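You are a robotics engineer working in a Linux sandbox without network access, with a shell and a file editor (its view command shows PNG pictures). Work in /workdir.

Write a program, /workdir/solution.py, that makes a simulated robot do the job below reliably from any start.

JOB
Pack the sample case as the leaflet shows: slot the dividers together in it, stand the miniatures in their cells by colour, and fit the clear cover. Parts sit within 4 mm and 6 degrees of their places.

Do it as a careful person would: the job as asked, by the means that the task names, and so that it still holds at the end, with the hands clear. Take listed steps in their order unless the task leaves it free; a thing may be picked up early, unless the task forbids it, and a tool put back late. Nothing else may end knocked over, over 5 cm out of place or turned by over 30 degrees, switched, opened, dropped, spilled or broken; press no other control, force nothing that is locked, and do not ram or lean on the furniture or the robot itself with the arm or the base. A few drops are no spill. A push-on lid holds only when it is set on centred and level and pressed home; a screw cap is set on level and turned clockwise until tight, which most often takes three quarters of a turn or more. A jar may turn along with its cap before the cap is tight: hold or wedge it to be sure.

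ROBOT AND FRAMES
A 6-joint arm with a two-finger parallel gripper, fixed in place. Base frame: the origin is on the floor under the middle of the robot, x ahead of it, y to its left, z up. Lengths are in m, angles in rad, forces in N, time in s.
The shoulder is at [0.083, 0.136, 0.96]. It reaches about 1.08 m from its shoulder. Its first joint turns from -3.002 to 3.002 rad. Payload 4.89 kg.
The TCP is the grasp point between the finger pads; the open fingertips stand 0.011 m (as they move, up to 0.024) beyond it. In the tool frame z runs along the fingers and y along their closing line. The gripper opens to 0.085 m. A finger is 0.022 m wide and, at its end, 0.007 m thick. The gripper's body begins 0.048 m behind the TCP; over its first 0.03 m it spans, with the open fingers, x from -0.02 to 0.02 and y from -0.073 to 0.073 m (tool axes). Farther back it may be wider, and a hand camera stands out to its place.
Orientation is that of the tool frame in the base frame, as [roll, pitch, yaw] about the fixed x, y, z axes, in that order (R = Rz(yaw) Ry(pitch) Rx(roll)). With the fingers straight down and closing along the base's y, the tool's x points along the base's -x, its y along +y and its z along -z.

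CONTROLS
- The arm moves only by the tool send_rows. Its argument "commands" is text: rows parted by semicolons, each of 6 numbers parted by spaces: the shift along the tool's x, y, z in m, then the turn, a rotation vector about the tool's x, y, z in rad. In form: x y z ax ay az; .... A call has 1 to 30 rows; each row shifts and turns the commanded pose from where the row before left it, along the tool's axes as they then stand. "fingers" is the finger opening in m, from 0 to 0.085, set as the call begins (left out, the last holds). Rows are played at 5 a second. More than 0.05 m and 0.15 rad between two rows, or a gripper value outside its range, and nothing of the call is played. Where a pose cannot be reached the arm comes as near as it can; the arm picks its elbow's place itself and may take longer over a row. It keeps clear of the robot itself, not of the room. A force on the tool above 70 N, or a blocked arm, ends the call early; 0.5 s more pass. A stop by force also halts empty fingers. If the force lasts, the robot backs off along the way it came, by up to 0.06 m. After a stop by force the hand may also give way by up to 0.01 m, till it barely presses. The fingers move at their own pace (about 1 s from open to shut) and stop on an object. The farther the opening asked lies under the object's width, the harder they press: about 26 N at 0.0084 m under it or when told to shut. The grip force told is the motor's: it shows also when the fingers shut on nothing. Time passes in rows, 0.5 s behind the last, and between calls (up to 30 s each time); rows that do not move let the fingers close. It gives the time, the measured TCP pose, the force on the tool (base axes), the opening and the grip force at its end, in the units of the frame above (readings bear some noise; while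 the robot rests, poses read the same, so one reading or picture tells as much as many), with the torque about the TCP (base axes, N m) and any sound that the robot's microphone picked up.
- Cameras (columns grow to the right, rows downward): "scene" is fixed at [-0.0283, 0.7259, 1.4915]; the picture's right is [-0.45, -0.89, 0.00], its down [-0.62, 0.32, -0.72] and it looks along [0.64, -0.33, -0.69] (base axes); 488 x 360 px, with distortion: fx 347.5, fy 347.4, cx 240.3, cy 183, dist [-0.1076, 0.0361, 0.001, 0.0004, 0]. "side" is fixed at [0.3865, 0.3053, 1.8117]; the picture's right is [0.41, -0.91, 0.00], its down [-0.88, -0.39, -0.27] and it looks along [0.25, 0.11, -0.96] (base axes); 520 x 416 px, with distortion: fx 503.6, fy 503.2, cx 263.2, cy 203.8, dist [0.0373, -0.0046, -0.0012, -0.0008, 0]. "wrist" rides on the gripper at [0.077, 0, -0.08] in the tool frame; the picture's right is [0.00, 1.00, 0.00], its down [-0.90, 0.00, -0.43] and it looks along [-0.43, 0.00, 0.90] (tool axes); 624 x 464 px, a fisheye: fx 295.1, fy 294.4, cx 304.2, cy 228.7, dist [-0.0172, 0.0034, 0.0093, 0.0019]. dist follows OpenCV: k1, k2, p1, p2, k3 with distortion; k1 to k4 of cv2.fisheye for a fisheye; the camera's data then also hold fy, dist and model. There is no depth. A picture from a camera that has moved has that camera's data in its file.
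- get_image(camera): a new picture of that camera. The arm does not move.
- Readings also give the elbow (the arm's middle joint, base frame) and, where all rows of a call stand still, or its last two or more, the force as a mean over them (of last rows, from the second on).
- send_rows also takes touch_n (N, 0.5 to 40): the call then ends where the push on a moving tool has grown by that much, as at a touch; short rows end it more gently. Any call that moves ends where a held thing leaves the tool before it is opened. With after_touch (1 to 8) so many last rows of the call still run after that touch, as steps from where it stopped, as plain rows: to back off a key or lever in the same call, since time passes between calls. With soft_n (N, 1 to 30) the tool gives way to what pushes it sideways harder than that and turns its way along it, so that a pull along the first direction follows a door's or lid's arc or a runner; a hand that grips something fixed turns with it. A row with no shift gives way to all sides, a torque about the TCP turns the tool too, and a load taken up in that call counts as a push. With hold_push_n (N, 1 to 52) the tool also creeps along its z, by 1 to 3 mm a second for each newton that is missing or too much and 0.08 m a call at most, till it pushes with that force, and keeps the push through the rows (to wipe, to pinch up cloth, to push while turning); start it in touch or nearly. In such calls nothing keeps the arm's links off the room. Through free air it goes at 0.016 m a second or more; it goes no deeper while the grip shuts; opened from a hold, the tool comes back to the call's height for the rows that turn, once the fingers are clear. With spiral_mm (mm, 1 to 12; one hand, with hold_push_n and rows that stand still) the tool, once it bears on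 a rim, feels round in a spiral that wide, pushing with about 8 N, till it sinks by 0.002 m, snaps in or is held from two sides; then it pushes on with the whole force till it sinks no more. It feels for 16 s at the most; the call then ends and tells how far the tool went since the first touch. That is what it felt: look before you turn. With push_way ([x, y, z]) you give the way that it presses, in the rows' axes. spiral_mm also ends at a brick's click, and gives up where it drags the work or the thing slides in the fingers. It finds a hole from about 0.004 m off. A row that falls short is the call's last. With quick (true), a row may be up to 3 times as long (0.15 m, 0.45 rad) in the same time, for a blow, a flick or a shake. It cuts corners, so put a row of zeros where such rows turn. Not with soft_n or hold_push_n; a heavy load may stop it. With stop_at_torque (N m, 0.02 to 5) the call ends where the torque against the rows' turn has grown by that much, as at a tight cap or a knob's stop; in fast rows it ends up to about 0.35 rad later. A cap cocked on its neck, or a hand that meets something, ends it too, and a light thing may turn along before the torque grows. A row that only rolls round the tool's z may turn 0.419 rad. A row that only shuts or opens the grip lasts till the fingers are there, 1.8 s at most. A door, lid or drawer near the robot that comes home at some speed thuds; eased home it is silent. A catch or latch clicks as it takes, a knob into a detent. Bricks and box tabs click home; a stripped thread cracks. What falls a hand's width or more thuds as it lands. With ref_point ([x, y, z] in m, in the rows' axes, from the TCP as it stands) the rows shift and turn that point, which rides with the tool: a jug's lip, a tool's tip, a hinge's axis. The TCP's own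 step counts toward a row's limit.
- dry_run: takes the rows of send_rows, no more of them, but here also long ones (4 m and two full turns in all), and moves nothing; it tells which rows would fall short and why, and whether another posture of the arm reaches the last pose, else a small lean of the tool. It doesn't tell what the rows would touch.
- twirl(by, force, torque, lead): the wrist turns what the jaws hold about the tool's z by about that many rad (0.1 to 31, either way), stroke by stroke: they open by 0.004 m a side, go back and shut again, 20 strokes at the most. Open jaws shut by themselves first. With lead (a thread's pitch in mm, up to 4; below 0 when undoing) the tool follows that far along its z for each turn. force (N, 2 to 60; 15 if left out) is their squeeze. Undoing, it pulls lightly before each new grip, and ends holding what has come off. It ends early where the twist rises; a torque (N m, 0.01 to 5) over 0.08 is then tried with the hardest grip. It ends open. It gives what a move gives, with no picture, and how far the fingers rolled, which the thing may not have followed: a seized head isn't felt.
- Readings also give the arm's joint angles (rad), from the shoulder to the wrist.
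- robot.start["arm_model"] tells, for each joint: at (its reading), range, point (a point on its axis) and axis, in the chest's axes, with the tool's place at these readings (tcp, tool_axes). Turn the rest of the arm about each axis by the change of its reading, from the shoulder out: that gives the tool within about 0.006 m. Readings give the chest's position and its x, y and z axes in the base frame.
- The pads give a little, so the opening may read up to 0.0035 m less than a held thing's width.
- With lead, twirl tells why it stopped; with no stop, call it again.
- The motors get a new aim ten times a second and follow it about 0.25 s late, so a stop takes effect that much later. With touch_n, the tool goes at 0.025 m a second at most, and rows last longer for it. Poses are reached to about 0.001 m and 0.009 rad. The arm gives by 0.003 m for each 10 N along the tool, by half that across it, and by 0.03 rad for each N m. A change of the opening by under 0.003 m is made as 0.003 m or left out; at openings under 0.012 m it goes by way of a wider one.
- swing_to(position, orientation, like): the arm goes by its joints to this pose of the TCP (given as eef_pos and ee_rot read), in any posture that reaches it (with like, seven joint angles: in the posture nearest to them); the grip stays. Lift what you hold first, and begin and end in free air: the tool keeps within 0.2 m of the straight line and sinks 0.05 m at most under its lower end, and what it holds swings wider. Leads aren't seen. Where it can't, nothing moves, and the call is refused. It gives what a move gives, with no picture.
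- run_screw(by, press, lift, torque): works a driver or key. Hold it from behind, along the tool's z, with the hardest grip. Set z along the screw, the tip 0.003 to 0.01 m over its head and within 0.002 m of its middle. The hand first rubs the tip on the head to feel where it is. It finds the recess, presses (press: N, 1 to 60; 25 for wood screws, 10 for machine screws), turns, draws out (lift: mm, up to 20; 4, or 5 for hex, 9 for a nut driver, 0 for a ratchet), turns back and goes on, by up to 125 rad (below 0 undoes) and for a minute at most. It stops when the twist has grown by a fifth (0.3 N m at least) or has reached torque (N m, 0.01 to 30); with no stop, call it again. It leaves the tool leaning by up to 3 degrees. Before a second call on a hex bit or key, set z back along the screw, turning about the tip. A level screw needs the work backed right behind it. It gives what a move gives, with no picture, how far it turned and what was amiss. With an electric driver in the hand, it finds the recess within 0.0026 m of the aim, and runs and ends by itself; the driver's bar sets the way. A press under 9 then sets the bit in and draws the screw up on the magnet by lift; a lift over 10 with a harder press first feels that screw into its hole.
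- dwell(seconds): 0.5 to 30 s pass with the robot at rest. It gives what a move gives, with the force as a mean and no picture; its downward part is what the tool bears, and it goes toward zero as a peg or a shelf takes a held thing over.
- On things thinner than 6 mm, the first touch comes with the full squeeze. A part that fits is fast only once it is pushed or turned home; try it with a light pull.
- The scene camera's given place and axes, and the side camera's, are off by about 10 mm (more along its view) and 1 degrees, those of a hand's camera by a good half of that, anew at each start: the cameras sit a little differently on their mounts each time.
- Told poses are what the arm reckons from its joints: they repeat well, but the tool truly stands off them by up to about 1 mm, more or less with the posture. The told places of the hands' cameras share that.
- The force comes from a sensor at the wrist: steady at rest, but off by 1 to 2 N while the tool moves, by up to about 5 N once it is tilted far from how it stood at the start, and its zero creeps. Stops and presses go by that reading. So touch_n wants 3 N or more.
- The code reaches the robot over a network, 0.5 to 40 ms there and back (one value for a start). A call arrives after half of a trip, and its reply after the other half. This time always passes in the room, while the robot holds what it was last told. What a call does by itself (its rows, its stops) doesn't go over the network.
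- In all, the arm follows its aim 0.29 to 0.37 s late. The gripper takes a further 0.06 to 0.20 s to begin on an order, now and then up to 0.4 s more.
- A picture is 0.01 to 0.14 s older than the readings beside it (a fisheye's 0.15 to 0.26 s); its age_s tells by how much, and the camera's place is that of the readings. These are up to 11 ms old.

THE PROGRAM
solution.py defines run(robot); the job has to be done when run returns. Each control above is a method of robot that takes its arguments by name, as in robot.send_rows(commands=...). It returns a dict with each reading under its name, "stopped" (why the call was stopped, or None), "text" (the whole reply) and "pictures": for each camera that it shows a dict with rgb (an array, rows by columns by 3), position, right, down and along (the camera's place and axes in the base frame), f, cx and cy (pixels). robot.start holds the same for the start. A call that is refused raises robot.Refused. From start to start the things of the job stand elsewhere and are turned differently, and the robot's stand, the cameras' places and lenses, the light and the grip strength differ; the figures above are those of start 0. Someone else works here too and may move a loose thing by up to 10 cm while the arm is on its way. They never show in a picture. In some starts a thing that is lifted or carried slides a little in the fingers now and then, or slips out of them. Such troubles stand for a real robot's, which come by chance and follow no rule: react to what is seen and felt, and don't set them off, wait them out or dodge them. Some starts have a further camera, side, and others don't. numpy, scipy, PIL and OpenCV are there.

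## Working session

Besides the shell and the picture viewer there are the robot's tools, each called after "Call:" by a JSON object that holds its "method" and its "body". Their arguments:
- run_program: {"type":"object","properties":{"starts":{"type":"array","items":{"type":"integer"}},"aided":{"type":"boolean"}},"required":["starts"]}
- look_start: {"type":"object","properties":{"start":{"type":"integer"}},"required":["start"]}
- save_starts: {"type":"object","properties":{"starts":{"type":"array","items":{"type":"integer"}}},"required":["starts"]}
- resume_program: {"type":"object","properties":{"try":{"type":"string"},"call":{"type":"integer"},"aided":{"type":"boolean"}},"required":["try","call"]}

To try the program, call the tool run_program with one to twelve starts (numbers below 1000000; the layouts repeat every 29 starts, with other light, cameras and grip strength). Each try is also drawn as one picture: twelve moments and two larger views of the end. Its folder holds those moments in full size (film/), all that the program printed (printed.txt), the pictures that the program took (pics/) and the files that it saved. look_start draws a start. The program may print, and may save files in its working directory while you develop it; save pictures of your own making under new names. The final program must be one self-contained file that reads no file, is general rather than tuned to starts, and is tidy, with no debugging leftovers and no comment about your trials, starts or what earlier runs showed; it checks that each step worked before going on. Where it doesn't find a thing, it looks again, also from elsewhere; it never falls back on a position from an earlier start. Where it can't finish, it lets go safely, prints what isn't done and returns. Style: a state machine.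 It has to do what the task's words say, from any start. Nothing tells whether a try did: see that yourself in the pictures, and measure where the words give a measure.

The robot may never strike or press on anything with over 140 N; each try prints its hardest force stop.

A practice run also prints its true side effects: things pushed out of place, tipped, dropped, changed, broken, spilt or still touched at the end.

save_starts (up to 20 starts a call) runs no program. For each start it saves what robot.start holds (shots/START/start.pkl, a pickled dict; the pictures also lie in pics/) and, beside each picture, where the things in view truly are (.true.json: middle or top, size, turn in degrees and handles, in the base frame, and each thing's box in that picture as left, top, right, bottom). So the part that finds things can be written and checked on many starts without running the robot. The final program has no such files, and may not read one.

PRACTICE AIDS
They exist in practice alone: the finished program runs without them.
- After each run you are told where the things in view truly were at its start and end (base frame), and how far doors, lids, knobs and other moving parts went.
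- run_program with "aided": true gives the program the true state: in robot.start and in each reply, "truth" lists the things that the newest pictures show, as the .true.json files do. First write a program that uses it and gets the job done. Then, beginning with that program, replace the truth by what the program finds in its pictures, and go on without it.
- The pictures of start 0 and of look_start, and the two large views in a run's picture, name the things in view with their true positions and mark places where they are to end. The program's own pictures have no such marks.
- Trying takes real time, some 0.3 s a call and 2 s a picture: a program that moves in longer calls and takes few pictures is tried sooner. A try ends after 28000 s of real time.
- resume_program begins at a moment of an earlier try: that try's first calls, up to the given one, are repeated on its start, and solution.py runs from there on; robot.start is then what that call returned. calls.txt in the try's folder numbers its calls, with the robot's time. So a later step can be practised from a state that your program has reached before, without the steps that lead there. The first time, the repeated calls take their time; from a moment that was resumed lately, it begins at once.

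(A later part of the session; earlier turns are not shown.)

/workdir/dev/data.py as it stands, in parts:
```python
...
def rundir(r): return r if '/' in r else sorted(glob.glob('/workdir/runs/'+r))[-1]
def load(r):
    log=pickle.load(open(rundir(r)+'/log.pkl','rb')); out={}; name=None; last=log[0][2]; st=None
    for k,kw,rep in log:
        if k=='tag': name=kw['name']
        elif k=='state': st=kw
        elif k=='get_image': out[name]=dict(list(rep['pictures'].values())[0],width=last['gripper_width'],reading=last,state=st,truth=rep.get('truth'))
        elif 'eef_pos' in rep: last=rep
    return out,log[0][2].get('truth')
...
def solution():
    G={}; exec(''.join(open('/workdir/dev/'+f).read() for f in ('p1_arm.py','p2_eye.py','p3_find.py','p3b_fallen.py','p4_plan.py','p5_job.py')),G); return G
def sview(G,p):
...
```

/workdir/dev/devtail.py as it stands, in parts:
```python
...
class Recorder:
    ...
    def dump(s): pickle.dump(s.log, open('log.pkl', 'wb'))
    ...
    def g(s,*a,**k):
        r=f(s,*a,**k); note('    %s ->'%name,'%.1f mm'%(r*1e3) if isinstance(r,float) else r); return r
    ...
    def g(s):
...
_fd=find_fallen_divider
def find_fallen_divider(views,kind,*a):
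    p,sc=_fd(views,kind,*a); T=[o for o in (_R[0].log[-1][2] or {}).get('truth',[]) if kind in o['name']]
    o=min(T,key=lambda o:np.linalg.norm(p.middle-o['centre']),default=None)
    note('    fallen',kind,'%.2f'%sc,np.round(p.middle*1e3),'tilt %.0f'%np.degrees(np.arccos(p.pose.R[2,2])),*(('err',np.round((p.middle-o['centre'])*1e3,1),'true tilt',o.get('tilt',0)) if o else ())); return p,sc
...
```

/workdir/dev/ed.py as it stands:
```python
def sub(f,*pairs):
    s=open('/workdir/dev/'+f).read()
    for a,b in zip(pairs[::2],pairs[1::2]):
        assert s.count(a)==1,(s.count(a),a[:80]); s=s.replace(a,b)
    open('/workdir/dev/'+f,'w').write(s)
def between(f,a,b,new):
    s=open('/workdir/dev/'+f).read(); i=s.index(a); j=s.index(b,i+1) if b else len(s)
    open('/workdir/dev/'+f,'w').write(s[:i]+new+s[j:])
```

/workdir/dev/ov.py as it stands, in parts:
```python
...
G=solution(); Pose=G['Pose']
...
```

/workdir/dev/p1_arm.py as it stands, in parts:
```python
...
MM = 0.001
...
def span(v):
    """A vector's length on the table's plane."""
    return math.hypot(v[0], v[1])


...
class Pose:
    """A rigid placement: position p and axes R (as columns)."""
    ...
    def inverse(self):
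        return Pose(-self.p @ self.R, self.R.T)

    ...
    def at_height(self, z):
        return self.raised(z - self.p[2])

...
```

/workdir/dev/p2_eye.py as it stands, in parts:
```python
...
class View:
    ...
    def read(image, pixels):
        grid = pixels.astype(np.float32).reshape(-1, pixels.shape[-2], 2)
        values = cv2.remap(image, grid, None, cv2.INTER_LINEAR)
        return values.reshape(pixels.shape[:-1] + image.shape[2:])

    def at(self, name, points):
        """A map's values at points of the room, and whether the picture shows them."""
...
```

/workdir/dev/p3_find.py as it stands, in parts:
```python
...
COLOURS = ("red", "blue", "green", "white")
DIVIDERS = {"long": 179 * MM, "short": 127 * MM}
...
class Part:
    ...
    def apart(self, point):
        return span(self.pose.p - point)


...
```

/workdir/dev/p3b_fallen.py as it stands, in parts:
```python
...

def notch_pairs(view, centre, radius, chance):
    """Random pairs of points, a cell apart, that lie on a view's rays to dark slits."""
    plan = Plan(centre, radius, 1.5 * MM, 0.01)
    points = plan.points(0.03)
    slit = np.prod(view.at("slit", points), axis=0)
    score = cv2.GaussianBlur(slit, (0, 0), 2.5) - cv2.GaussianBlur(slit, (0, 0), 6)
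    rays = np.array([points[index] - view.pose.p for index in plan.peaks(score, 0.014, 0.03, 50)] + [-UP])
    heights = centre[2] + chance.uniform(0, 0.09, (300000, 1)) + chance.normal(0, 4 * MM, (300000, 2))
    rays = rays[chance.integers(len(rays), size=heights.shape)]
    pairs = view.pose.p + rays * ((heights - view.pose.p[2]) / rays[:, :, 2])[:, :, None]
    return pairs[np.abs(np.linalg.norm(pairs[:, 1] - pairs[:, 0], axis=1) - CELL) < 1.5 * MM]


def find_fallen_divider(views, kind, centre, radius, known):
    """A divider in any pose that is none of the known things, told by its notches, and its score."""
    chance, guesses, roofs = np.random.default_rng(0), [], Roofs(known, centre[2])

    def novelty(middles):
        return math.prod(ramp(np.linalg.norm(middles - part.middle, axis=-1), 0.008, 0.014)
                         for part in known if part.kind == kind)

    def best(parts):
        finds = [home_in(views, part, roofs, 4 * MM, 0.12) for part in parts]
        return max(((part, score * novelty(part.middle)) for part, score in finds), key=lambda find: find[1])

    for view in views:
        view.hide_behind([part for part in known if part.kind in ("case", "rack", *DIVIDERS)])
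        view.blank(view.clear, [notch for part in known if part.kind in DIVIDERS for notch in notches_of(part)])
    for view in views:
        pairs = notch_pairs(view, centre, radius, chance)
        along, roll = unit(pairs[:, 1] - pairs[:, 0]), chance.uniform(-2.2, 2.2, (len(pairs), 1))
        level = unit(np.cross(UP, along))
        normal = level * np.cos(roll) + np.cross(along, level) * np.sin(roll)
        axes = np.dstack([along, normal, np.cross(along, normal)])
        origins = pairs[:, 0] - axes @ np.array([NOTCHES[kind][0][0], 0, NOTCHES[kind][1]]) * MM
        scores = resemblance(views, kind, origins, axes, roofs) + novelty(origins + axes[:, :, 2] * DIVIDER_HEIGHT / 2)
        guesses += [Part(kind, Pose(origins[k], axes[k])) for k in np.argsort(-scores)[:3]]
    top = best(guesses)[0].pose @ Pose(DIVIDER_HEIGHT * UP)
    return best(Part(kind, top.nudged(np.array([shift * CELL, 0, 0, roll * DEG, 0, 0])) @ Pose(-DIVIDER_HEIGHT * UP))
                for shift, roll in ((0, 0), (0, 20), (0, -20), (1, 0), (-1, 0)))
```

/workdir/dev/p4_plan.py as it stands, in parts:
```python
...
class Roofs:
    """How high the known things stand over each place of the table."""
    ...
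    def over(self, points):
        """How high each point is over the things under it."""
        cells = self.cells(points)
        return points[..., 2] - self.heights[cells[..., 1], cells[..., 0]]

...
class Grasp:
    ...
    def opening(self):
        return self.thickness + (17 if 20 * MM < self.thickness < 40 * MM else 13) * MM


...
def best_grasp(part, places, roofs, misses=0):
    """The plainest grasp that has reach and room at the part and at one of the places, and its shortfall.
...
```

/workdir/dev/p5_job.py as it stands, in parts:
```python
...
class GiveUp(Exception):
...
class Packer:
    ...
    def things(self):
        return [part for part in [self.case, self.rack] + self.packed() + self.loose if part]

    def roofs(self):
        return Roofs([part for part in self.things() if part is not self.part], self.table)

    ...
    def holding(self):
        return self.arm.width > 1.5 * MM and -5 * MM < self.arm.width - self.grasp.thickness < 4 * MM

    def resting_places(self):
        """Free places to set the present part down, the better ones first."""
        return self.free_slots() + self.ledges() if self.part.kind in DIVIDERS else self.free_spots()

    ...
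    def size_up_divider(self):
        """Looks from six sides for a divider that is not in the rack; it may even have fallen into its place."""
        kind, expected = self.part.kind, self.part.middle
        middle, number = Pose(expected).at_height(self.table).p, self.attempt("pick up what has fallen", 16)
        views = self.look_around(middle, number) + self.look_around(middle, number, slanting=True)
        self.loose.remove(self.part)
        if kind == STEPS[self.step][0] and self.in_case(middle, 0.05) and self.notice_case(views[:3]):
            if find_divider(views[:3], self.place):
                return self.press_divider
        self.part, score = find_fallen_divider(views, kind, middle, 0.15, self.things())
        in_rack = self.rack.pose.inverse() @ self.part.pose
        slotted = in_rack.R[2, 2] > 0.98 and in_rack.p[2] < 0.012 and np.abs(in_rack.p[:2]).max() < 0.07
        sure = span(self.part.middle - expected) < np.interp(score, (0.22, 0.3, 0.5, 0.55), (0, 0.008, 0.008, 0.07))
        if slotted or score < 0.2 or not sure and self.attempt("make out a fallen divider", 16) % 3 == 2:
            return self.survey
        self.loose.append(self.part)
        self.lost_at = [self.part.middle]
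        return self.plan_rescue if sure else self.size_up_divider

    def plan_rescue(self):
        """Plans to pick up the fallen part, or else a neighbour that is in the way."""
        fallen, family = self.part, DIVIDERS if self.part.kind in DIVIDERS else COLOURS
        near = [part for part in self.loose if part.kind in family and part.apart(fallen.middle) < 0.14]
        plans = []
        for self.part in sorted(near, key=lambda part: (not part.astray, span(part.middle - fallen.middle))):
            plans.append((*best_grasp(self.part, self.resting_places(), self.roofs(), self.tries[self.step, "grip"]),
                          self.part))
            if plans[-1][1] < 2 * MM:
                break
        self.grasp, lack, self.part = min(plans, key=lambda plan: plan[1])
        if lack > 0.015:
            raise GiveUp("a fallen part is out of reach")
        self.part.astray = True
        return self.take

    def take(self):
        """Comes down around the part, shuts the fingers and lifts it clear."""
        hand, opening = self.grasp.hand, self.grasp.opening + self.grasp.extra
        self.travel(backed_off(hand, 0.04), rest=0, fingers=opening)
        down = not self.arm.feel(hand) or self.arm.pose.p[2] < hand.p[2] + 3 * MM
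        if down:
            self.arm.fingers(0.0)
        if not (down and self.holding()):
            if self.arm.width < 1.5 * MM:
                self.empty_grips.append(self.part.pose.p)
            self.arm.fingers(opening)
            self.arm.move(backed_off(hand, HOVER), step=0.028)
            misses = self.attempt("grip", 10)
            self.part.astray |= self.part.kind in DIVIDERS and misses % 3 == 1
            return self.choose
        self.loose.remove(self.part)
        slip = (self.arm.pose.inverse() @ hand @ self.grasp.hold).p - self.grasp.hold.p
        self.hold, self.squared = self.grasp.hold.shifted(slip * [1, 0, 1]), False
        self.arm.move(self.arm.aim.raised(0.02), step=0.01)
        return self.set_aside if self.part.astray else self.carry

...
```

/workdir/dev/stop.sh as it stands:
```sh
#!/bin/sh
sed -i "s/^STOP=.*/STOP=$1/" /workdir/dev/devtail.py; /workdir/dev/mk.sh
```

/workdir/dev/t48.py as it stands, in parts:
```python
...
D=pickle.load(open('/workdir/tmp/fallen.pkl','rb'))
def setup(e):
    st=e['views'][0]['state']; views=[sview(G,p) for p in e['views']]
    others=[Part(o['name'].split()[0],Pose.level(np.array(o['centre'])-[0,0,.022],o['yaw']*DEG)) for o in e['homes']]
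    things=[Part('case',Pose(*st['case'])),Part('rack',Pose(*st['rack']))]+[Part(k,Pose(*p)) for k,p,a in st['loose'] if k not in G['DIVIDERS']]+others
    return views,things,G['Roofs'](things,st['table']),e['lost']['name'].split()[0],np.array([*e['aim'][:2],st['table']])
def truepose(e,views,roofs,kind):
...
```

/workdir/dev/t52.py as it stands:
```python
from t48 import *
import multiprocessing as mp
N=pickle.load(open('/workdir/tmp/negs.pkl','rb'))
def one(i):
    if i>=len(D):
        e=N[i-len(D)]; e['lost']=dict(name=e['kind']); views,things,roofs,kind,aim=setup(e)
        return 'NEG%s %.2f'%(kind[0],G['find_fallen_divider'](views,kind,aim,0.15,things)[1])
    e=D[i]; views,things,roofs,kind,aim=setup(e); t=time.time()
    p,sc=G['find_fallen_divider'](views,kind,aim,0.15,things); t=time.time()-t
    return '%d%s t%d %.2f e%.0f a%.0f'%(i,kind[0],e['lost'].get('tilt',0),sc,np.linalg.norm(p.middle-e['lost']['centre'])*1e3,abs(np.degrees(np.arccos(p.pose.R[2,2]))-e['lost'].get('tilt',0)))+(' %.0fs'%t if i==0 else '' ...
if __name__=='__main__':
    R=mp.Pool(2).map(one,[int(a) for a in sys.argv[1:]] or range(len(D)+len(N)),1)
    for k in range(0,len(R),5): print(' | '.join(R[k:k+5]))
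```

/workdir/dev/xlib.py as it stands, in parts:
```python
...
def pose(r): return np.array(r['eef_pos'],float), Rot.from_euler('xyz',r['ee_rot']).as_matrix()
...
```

```bash
cd /workdir/dev; cat > t54.py <<'E'
from t48 import *
for i in (34,35):
    e=D[i]; views,things,roofs,kind,aim=setup(e); G['find_fallen_divider'](views,kind,aim,0.15,things)
    q,sq=truepose(e,views,roofs,kind); N=q.pose(np.array([[-22,0,11],[22,0,11]])*.001); print(i,'%.2f'%sq)
    for v in views:
        pairs=G['notch_pairs'](v,aim,.15,np.random.default_rng(0)); d=np.minimum(np.abs(pairs-N).max((1,2)),np.abs(pairs-N[::-1]).max((1,2)))
        print('  ',len(pairs),'near',(d<.008).sum(),'best %.1f'%(d.min()*1e3), v.at('slit',N[None]))
E
python3 t54.py
```

```text
34 0.38
   3583 near 12 best 5.7 (array([[0.62, 0.54]], dtype=float32), array([[1., 1.]]))
   3677 near 0 best 18.3 (array([[0., 0.]], dtype=float32), array([[1., 1.]]))
   3570 near 0 best 16.4 (array([[0.4 , 0.36]], dtype=float32), array([[1., 1.]]))
   3283 near 0 best 39.1 (array([[0., 0.]], dtype=float32), array([[1., 1.]]))
   4034 near 0 best 33.3 (array([[0., 0.]], dtype=float32), array([[1., 1.]]))
   3238 near 3 best 7.0 (array([[0.18, 0.03]], dtype=float32), array([[1., 1.]]))
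35 0.54
   4062 near 0 best 17.5 (array([[0.34, 0.23]], dtype=float32), array([[1., 1.]]))
   3416 near 0 best 11.5 (array([[0.66, 0.45]], dtype=float32), array([[1., 1.]]))
   2967 near 21 best 5.1 (array([[0.56, 0.41]], dtype=float32), array([[1., 1.]]))
   2971 near 0 best 27.9 (array([[0., 0.]], dtype=float32), array([[1., 1.]]))
   3906 near 0 best 19.9 (array([[0., 0.]], dtype=float32), array([[1., 1.]]))
   3732 near 2 best 5.4 (array([[0.22, 0.54]], dtype=float32), array([[1., 1.]]))
```

```bash
cd /workdir/dev; python3 - <<'E'
from ed import *
sub('p3b_fallen.py','''def find_fallen_divider(views, kind, centre, radius, known):
    """A divider in any pose that is none of the known things, told by its notches, and its score."""
    chance, guesses, roofs = np.random.default_rng(0), [], Roofs(known, centre[2])
''','''def find_fallen_divider(views, suspect, table, known):
    """A divider in any pose near a suspected one that is none of the known things, and its score."""
    kind, centre = suspect.kind, Pose(suspect.middle).at_height(table).p
    chance, guesses, roofs = np.random.default_rng(0), [suspect], Roofs(known, table)
''','notch_pairs(view, centre, radius, chance)\n        along','notch_pairs(view, centre, 0.15, chance)\n        along','[:3]]','[:4]]')
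sub('p5_job.py','find_fallen_divider(views, kind, middle, 0.15, self.things())','find_fallen_divider(views, self.part, self.table, self.things())')
sub('devtail.py','''def find_fallen_divider(views,kind,*a):
    p,sc=_fd(views,kind,*a);''','''def find_fallen_divider(views,part,*a):
    kind=part.kind; p,sc=_fd(views,part,*a);''')
for f in ('t48.py','t52.py'):
    s=open(f).read().replace("views,kind,aim,0.15,things","views,Part(kind,Pose(aim)),aim[2],things"); open(f,'w').write(s)
E
cat > t55.py <<'E'
# offline rescue plans at recorded plan_rescue states
from ov import *
import sys,time
Part=G['Part']; P=lambda p:Pose(*p)
def states(run,name,step=None):
    log=pickle.load(open(rundir(run)+'/log.pkl','rb')); return [kw for k,kw,r in log if k=='state' and kw['name']==name and step in (None,kw['step'])]
def packer(st):
    K=G['Packer'].__new__(G['Packer']); K.case=Part('case',P(st['case'])); K.rack=Part('rack',P(st['rack'])); K.done=st['done']; K.loose=[Part(k,P(p),a) for k,p,a in st['loose']]; K.middle=np.array([0,0,st['table']]); K.step=st['step']
    K.part=min(K.loose,key=lambda p:np.linalg.norm(p.pose.p-st['part'][0])); K.tries=G['collections'].Counter(); K.first_places=[p.pose.p for p in K.things()]; return K
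def say(g,l): return 'lack %.1f thick %.0f tilt %.0f slant %.2f extra %.0f at %s'%(l*1e3,g.thickness*1e3,np.degrees(np.arccos(-g.hand.R[2,2])),g.hand.R[2,1],g.extra*1e3,np.round(g.hold.inverse()([0,0,G['fingertip'](g.thickness)])*1e3))
def why(g,K):
    roofs=K.roofs()
    for o in (g.opening+g.extra,g.thickness+.004):
        own=G['hand_points'](o); d=roofs.over(g.hand(own)); k=d.argmin(); print('      open %.0f worst %.1f at'%(o*1e3,d[k]*1e3),np.round(own[k]*1e3),'roof %.0f'%((g.hand(own[k])[2]-d[k]-K.table)*1e3),'short %.1f'%(1e3*G['shortfall'](g.hand,o,roofs,.04)),end='')
    print(' seat',np.round([1e3*G['best_seat'](K.part.kind,pl,g.hold,g.opening,roofs)[1] for pl in K.resting_places()]))
if __name__=='__main__':
  import os
  if not os.path.exists('/workdir/tmp/plans.pkl'):
    S=[(r,states(r,'plan_rescue',s)[n]) for r,s,n in (('024_start24',1,0),('024_start2',0,0),('024_start1',3,0),('024_start25',2,1),('022_start11',0,2),('023_start15',1,0))]; pickle.dump(S,open('/workdir/tmp/plans.pkl','wb'))
  for run,st in pickle.load(open('/workdir/tmp/plans.pkl','rb')):
    K=packer(st); t=time.time(); g,l=G['best_grasp'](K.part,K.resting_places(),K.roofs()); print(run,say(g,l),'%.1fs'%(time.time()-t)); why(g,K)
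E
python3 t55.py
```

```text
024_start24 lack 11.7 thick 44 tilt 22 slant -0.37 extra 0 at [84.  6. 21.] 3.3s
      open 57 worst -9.8 at [11. 36. 19.] roof -0 short 10.8      open 48 worst -10.7 at [ 11. -24.  21.] roof 22 short 11.7 seat [343. 343.   0.   0.]
024_start2 lack 12.3 thick 3 tilt 61 slant -0.87 extra 50 at [84.  0. 38.] 2.8s
      open 66 worst -11.3 at [11. 41. 17.] roof -0 short 12.3      open 7 worst -7.6 at [ 20.  73. -48.] roof -0 short 8.6 seat [  0. 578. 592.]
024_start1 lack 10.5 thick 44 tilt 18 slant 0.31 extra 0 at [-58.  -1.  22.] 4.8s
      open 57 worst -9.4 at [ 11. -36.  19.] roof -0 short 10.4      open 48 worst -9.5 at [ 11. -32.  21.] roof -0 short 10.5 seat [585. 585. 585.   0.   0.]
024_start25 lack 35.9 thick 44 tilt 58 slant 0.79 extra 0 at [-57.  -1.  22.] 6.3s
      open 57 worst -30.5 at [-6. 28. 19.] roof 73 short 31.5      open 48 worst -34.9 at [-6. 24. 21.] roof 73 short 35.9 seat [479. 479. 479.   0.   0.]
022_start11 lack 63.9 thick 44 tilt 42 slant 0.08 extra 0 at [83. -0. 22.] 4.9s
      open 57 worst -61.4 at [11. 28. 19.] roof 74 short 62.4      open 48 worst -62.9 at [11. 24. 21.] roof 74 short 63.9 seat [494.   0. 521.]
023_start15 lack 0.0 thick 3 tilt 37 slant 0.57 extra 0 at [-63.  -0.  28.] 4.5s
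      open 16 worst 21.6 at [-11. -16.  24.] roof 22 short 0.0      open 7 worst 4.6 at [-11.   4.  24.] roof 50 short 0.0 seat [168.   0. 584. 592.]
```

```bash
cd /workdir/dev; cat /workdir/runs/020_*/notes.txt /workdir/runs/018_*/notes.txt | awk '/^STATE/{d=($4=="long"||$4=="short")} d&&/^  #/{for(i=1;i<=NF;i++) if($i~/^w[0-9]/){w=substr($i,2)+0; if(w>1&&w<10) c[int(w*2)/2]++}} END{for(k in c) print k,c[k]}' | sort -n | tr '\n' ';'
python3 - <<'E'
from ed import *
sub('p5_job.py','''        return self.arm.width > 1.5 * MM and -5 * MM < self.arm.width - self.grasp.thickness < 4 * MM
''','''        thickness = self.grasp.thickness
        return max(thickness / 2, thickness - 5 * MM) < self.arm.width < min(1.7 * thickness, thickness + 4 * MM)
''','(0.22, 0.3, 0.5, 0.55), (0, 0.008, 0.008, 0.07)','(0.3, 0.36, 0.5, 0.55), (0, 0.008, 0.008, 0.07)','if slotted or score < 0.2 or','if slotted or score < 0.24 or')
between('p5_job.py','    def plan_rescue(self):','    def take(self):','''    def plan_rescue(self):
        """Plans to pick up the fallen part, or else a neighbour that is in the way."""
        def plan(part, without=()):
            self.part = part
            return *best_grasp(part, self.resting_places(), self.roofs(without), self.tries[self.step, "grip"]), part

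        fallen, family = self.part, DIVIDERS if self.part.kind in DIVIDERS else COLOURS
        near = [part for part in self.loose
                if part.kind in family and part is not fallen and part.apart(fallen.middle) < 0.14]
        plans = [plan(fallen)]
        if plans[0][1] > 2 * MM and plan(fallen, near)[1] < plans[0][1] - 2 * MM:
            for part in sorted(near, key=lambda part: (not part.astray, span(part.middle - fallen.middle))):
                plans.append(plan(part))
                if plans[-1][1] < 2 * MM:
                    break
        self.grasp, lack, self.part = min(plans, key=lambda option: option[1])
        if lack > 0.015:
            raise GiveUp("a fallen part is out of reach")
        self.part.astray = True
        return self.take

''')
sub('p5_job.py','''    def roofs(self):
        return Roofs([part for part in self.things() if part is not self.part], self.table)''','''    def roofs(self, without=()):
        return Roofs([part for part in self.things() if part is not self.part and part not in without], self.table)''')
sub('p4_plan.py','''        return self.thickness + (17 if 20 * MM < self.thickness < 40 * MM else 13) * MM''','''        return self.thickness + (13 if self.thickness < 20 * MM else 17 if self.thickness < 40 * MM else 9) * MM''')
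E
python3 t55.py
```

```text
2.5 1111;3 12;024_start24 lack 11.7 thick 44 tilt 22 slant -0.37 extra 0 at [84.  6. 21.] 2.7s
      open 53 worst -9.7 at [11. 34. 20.] roof -0 short 10.7      open 48 worst -10.7 at [ 11. -24.  21.] roof 22 short 11.7 seat [343. 343.   0.   0.]
024_start2 lack 12.3 thick 3 tilt 61 slant -0.87 extra 50 at [84.  0. 38.] 2.0s
      open 66 worst -11.3 at [11. 41. 17.] roof -0 short 12.3      open 7 worst -7.6 at [ 20.  73. -48.] roof -0 short 8.6 seat [  0. 578. 592.]
024_start1 lack 10.5 thick 44 tilt 18 slant 0.31 extra 0 at [-58.  -1.  22.] 3.4s
      open 53 worst -9.4 at [ 11. -34.  20.] roof -0 short 10.4      open 48 worst -9.5 at [ 11. -32.  21.] roof -0 short 10.5 seat [585. 585. 585.   0.   0.]
024_start25 lack 35.9 thick 44 tilt 58 slant 0.79 extra 0 at [-57.  -1.  22.] 4.3s
      open 53 worst -32.5 at [-6. 26. 20.] roof 73 short 33.5      open 48 worst -34.9 at [-6. 24. 21.] roof 73 short 35.9 seat [479. 479. 479.   0.   0.]
022_start11 lack 63.9 thick 44 tilt 42 slant 0.08 extra 0 at [83. -0. 22.] 3.4s
      open 53 worst -62.0 at [11. 26. 20.] roof 74 short 63.0      open 48 worst -62.9 at [11. 24. 21.] roof 74 short 63.9 seat [494.   0. 521.]
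023_start15 lack 0.0 thick 3 tilt 37 slant 0.57 extra 0 at [-63.  -0.  28.] 3.6s
      open 16 worst 21.6 at [-11. -16.  24.] roof 22 short 0.0      open 7 worst 4.6 at [-11.   4.  24.] roof 50 short 0.0 seat [168.   0. 584. 592.]cat: '/workdir/runs/018_*/notes.txt': No such file or directory
```

```bash
cd /workdir/dev; ls; cat mk.sh; cat inj.sh; wc -l p*.py devtail.py; cat devtail.py
```

```text
build.sh
cal0.npy
data.py
devtail.py
ed.py
f.sh
fit0.py
geo.py
inj.sh
mk.sh
mont.py
mounts.pkl
n.sh
ov.py
p1_arm.py
p2_eye.py
p3_find.py
p3b_fallen.py
p4_old.py
p4_plan.py
p5_job.py
p5_old.py
sh.py
slides.py
stop.sh
t1.py
t10.py
t11.py
t12.py
t13.py
t14.py
t15.py
t16.py
t17.py
t18.py
t19.py
t2.py
t20.py
t21.py
t22.py
t23.py
t24.py
t25.py
t26.py
t27.py
t28.py
t29.py
t3.py
t30.py
t31.py
t32.py
t33.py
t34.py
t35.py
t36.py
t37.py
t38.py
t39.py
t4.py
t40.py
t41.py
t42.py
t43.py
t44.py
t45.py
t46.py
t47.py
t48.py
t49.py
t5.py
t50.py
t51.py
t52.py
t53.py
t54.py
t55.py
t6.py
t7.py
t8.py
t9.py
tab.py
v1.py
v2.py
x_data.py
x_div.py
xlib.py
#!/bin/sh
cd /workdir/dev; if [ "$1" = final ]; then cat p1_arm.py p2_eye.py p3_find.py p3b_fallen.py p4_plan.py p5_job.py > ../solution.py; else cat p1_arm.py p2_eye.py p3_find.py p3b_fallen.py p4_plan.py p5_job.py devtail.py > ../solution.py; fi; cd /workdir/tmp; python3 -c "exec(open('../solution.py').read())" && wc -l ../solution.py
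#!/bin/sh
# usage: inj.sh 'INJECT expr' salt
sed -i "s/^INJECT=.*/INJECT=$1; SALT=${2:-0}/" /workdir/dev/devtail.py; /workdir/dev/mk.sh
   209 p1_arm.py
   366 p2_eye.py
   206 p3_find.py
   155 p3b_fallen.py
   129 p4_old.py
   195 p4_plan.py
   658 p5_job.py
   446 p5_old.py
    94 devtail.py
  2458 total


# ======== development only
import pickle, time, traceback
INJECT=[(range(0,5),5)]; SALT=6
STOP=99
ROWS=11
GATHER=False
ONLY=True
_first=[]
np.set_printoptions(suppress=True,linewidth=200,precision=2)
_notes=open('notes.txt','a')
def note(*a): print(*a,file=_notes,flush=True)
class Recorder:
    def __init__(s, robot):
        s._r = robot; s.start = robot.start; s.Refused = robot.Refused; s.log = [('start', {}, robot.start)]; s.n = 0; s.state=''; s.pics=0
    def __getattr__(s, name):
        f = getattr(s._r, name)
        def call(**kw):
            if name=='get_image': s.pics+=1; s.tag('%d'%s.pics); note('  PIC',s.pics)
            r = f(**kw); s.n += 1; s.log.append((name, kw, r))
            if 'eef_pos' in r:
                snd=[l for l in r['text'].split('\n') if any(w in l.lower() for w in ('sound','heard','click','thud'))]
                note('  #%d'%s.n,'t%.0f'%r['clock'],kw.get('commands','').count(';')+1,{k:v for k,v in kw.items() if k!='commands'} or '',np.round(np.array(r['eef_pos'])*1e3,1),'F',np.array(r.get('mean force',r['ft_force'])),'w%.1f'%(r['gripper_width']*1e3),(r['stopped'] or '')[:70],*snd)
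            return r
        return call
    def tag(s, name, **kw): s.log.append(('tag', dict(kw, name=name), None))
    def dump(s): pickle.dump(s.log, open('log.pkl', 'wb'))
_fit=fit
def fit(views,pose,looks,*a,**k):
    r=_fit(views,pose,looks,*a,**k); name=[n for n,l in LOOKS.items() if l is looks]; d=pose.to(r.pose)*1e3
    if name!=['red']: note('    fit',name and name[0],'%.2f'%r.support,r.spots,np.round(d,1),'sp',np.round(r.spread[:2]*1e3,2))
    return r
def _wrap(name):
    f=getattr(Packer,name)
    def g(s,*a,**k):
        r=f(s,*a,**k); note('    %s ->'%name,'%.1f mm'%(r*1e3) if isinstance(r,float) else r); return r
    setattr(Packer,name,g)
for _n in ('ease_down','cover_has_moved'): _wrap(_n)
_fm=find_miniatures
def find_miniatures(views,centre,radius):
    r=_fm(views,centre,radius); note('    minis',[(p.kind[0],tuple(np.round((p.pose.p-centre)[:2]*1e3,1).tolist())) for p in sorted(r,key=lambda p:p.apart(centre))[:3]],len(r)); return r
_seq=[]
def _state(name):
    f=getattr(Packer,name)
    def g(s):
        note('STATE',name,s.step,s.part and s.part.kind); _seq.append((name,s.step))
        P=lambda p:p and (p.p,p.R)
        s.robot.log.append(('state',dict(name=name,step=s.step,hold=P(s.hold),mount=P(s.mount),case=s.case and P(s.case.pose),seat=P(s.seat),table=s.table,kind=s.part and s.part.kind,done=set(s.done),loose=[(p.kind,P(p.pose),p.astray) for p in s.loose],part=s.part and P(s.part.pose),rack=s.rack and P(s.rack.pose)),None))
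        if GATHER and name=='take_stock' and s.step is not None:
            T=[o for k,kw,r in s.robot.log[-30:] if k=='get_image' for o in r['truth'] if 'divider' in o['name']]
            known=[p for p in s.things() if p.kind in DIVIDERS]
            o=max(T,key=lambda o:min([np.linalg.norm(p.middle-o['centre']) for p in known])); print({k:v for k,v in o.items() if k not in('box','size')})
            s.robot.log.append(('state',dict([kw for k,kw,r in s.robot.log if k=='state'][-1],name='gather',lost=o),None))
            s.look_around(np.array(o['centre']),0); raise GiveUp('GATHER')
        if name=='approach' and (s.step>=STOP or (ONLY and not _drops and _first and _first[0] in s.done)): raise GiveUp('STOP')
        if name=='carry' and s.step in _drops and (s.squared==_drops[s.step][1]): _now.append(_drops.pop(s.step)[0])
        return f(s)
    setattr(Packer,name,g)
_drops={}; _now=[]
_play=Arm.play
def _injected(s,poses,**o):
    if not _now: return _play(s,poses,**o)
    k=max(1,min(len(poses)-3,int(_now.pop()*min(len(poses),ROWS)))); note('  INJECT drop at row',k,'of',len(poses))
    _play(s,poses[:k]) and _play(s,poses[k:k+3],fingers=0.05); _play(s,[s.aim],fingers=0.0); return False
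Arm.play=_injected
_ff=find_fallen_miniature
def find_fallen_miniature(views,cap,roofs):
    p,sc=_ff(views,cap,roofs); note('    fallen',p.kind,'%.2f'%sc,'cap',np.round(cap*1e3),'mid',np.round(p.pose([0,0,.049])*1e3),'tilt %.0f'%np.degrees(np.arccos(p.pose.R[2,2]))); return p,sc
_fd=find_fallen_divider
def find_fallen_divider(views,part,*a):
    kind=part.kind; p,sc=_fd(views,part,*a); T=[o for o in (_R[0].log[-1][2] or {}).get('truth',[]) if kind in o['name']]
    o=min(T,key=lambda o:np.linalg.norm(p.middle-o['centre']),default=None)
    note('    fallen',kind,'%.2f'%sc,np.round(p.middle*1e3),'tilt %.0f'%np.degrees(np.arccos(p.pose.R[2,2])),*(('err',np.round((p.middle-o['centre'])*1e3,1),'true tilt',o.get('tilt',0)) if o else ())); return p,sc
_R=[]
_bg=best_grasp
def best_grasp(part,places,roofs,misses=0):
    g,l=_bg(part,places,roofs,misses)
    if l>0 or part.astray: note('    grasp lack %.1f'%(l*1e3),'thick %.0f'%(g.thickness*1e3),'tilt %.0f'%np.degrees(np.arccos(-g.hand.R[2,2])),'phi %.0f'%np.degrees(np.arccos(-g.hold.R[2,2])),'slant %.2f'%g.hand.R[2,1],'extra %.0f'%(g.extra*1e3),'at',np.round(g.hold.inverse()([0,0,fingertip(g.thickness)])*1e3))
    return g,l
_src=[n for n,f in vars(Packer).items() if callable(f) and f.__code__.co_argcount==1 and n not in ('work','packed','things','roofs','to_do','resting_places','free_slots','free_spots','ledges','holding','look','cover_has_moved','let_go','withdraw') and f.__name__!='g']
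for _n in _src: _state(_n)
def run(robot):
    robot=Recorder(robot); t=time.time(); _R.append(robot)
    rng=np.random.default_rng(int(abs(robot.start['pictures']['scene']['position'][0])*1e5)+SALT)
    for steps,n in INJECT:
        for k in rng.permutation(steps)[:n]: _drops[int(k)]=(rng.uniform(0.15,1.0),False)
    _first.extend(sorted(_drops)[-1:])
    print('drops',{k:round(v[0],2) for k,v in sorted(_drops.items())})
    if GATHER: Packer.to_do=lambda s,f=Packer.to_do: f(s)[:1]
    try: Packer(robot).work()
    except Exception: note(traceback.format_exc()); print(traceback.format_exc()[-600:])
    finally: robot.dump(); robot.log.clear()
    c=collections.Counter(_seq); import resource; print('MB',resource.getrusage(0).ru_maxrss//1024,'calls',robot.n,'pics',robot.pics,'real %.0f'%(time.time()-t),'repeats',{'%s%s'%k:v for k,v in c.items() if v>1})
```

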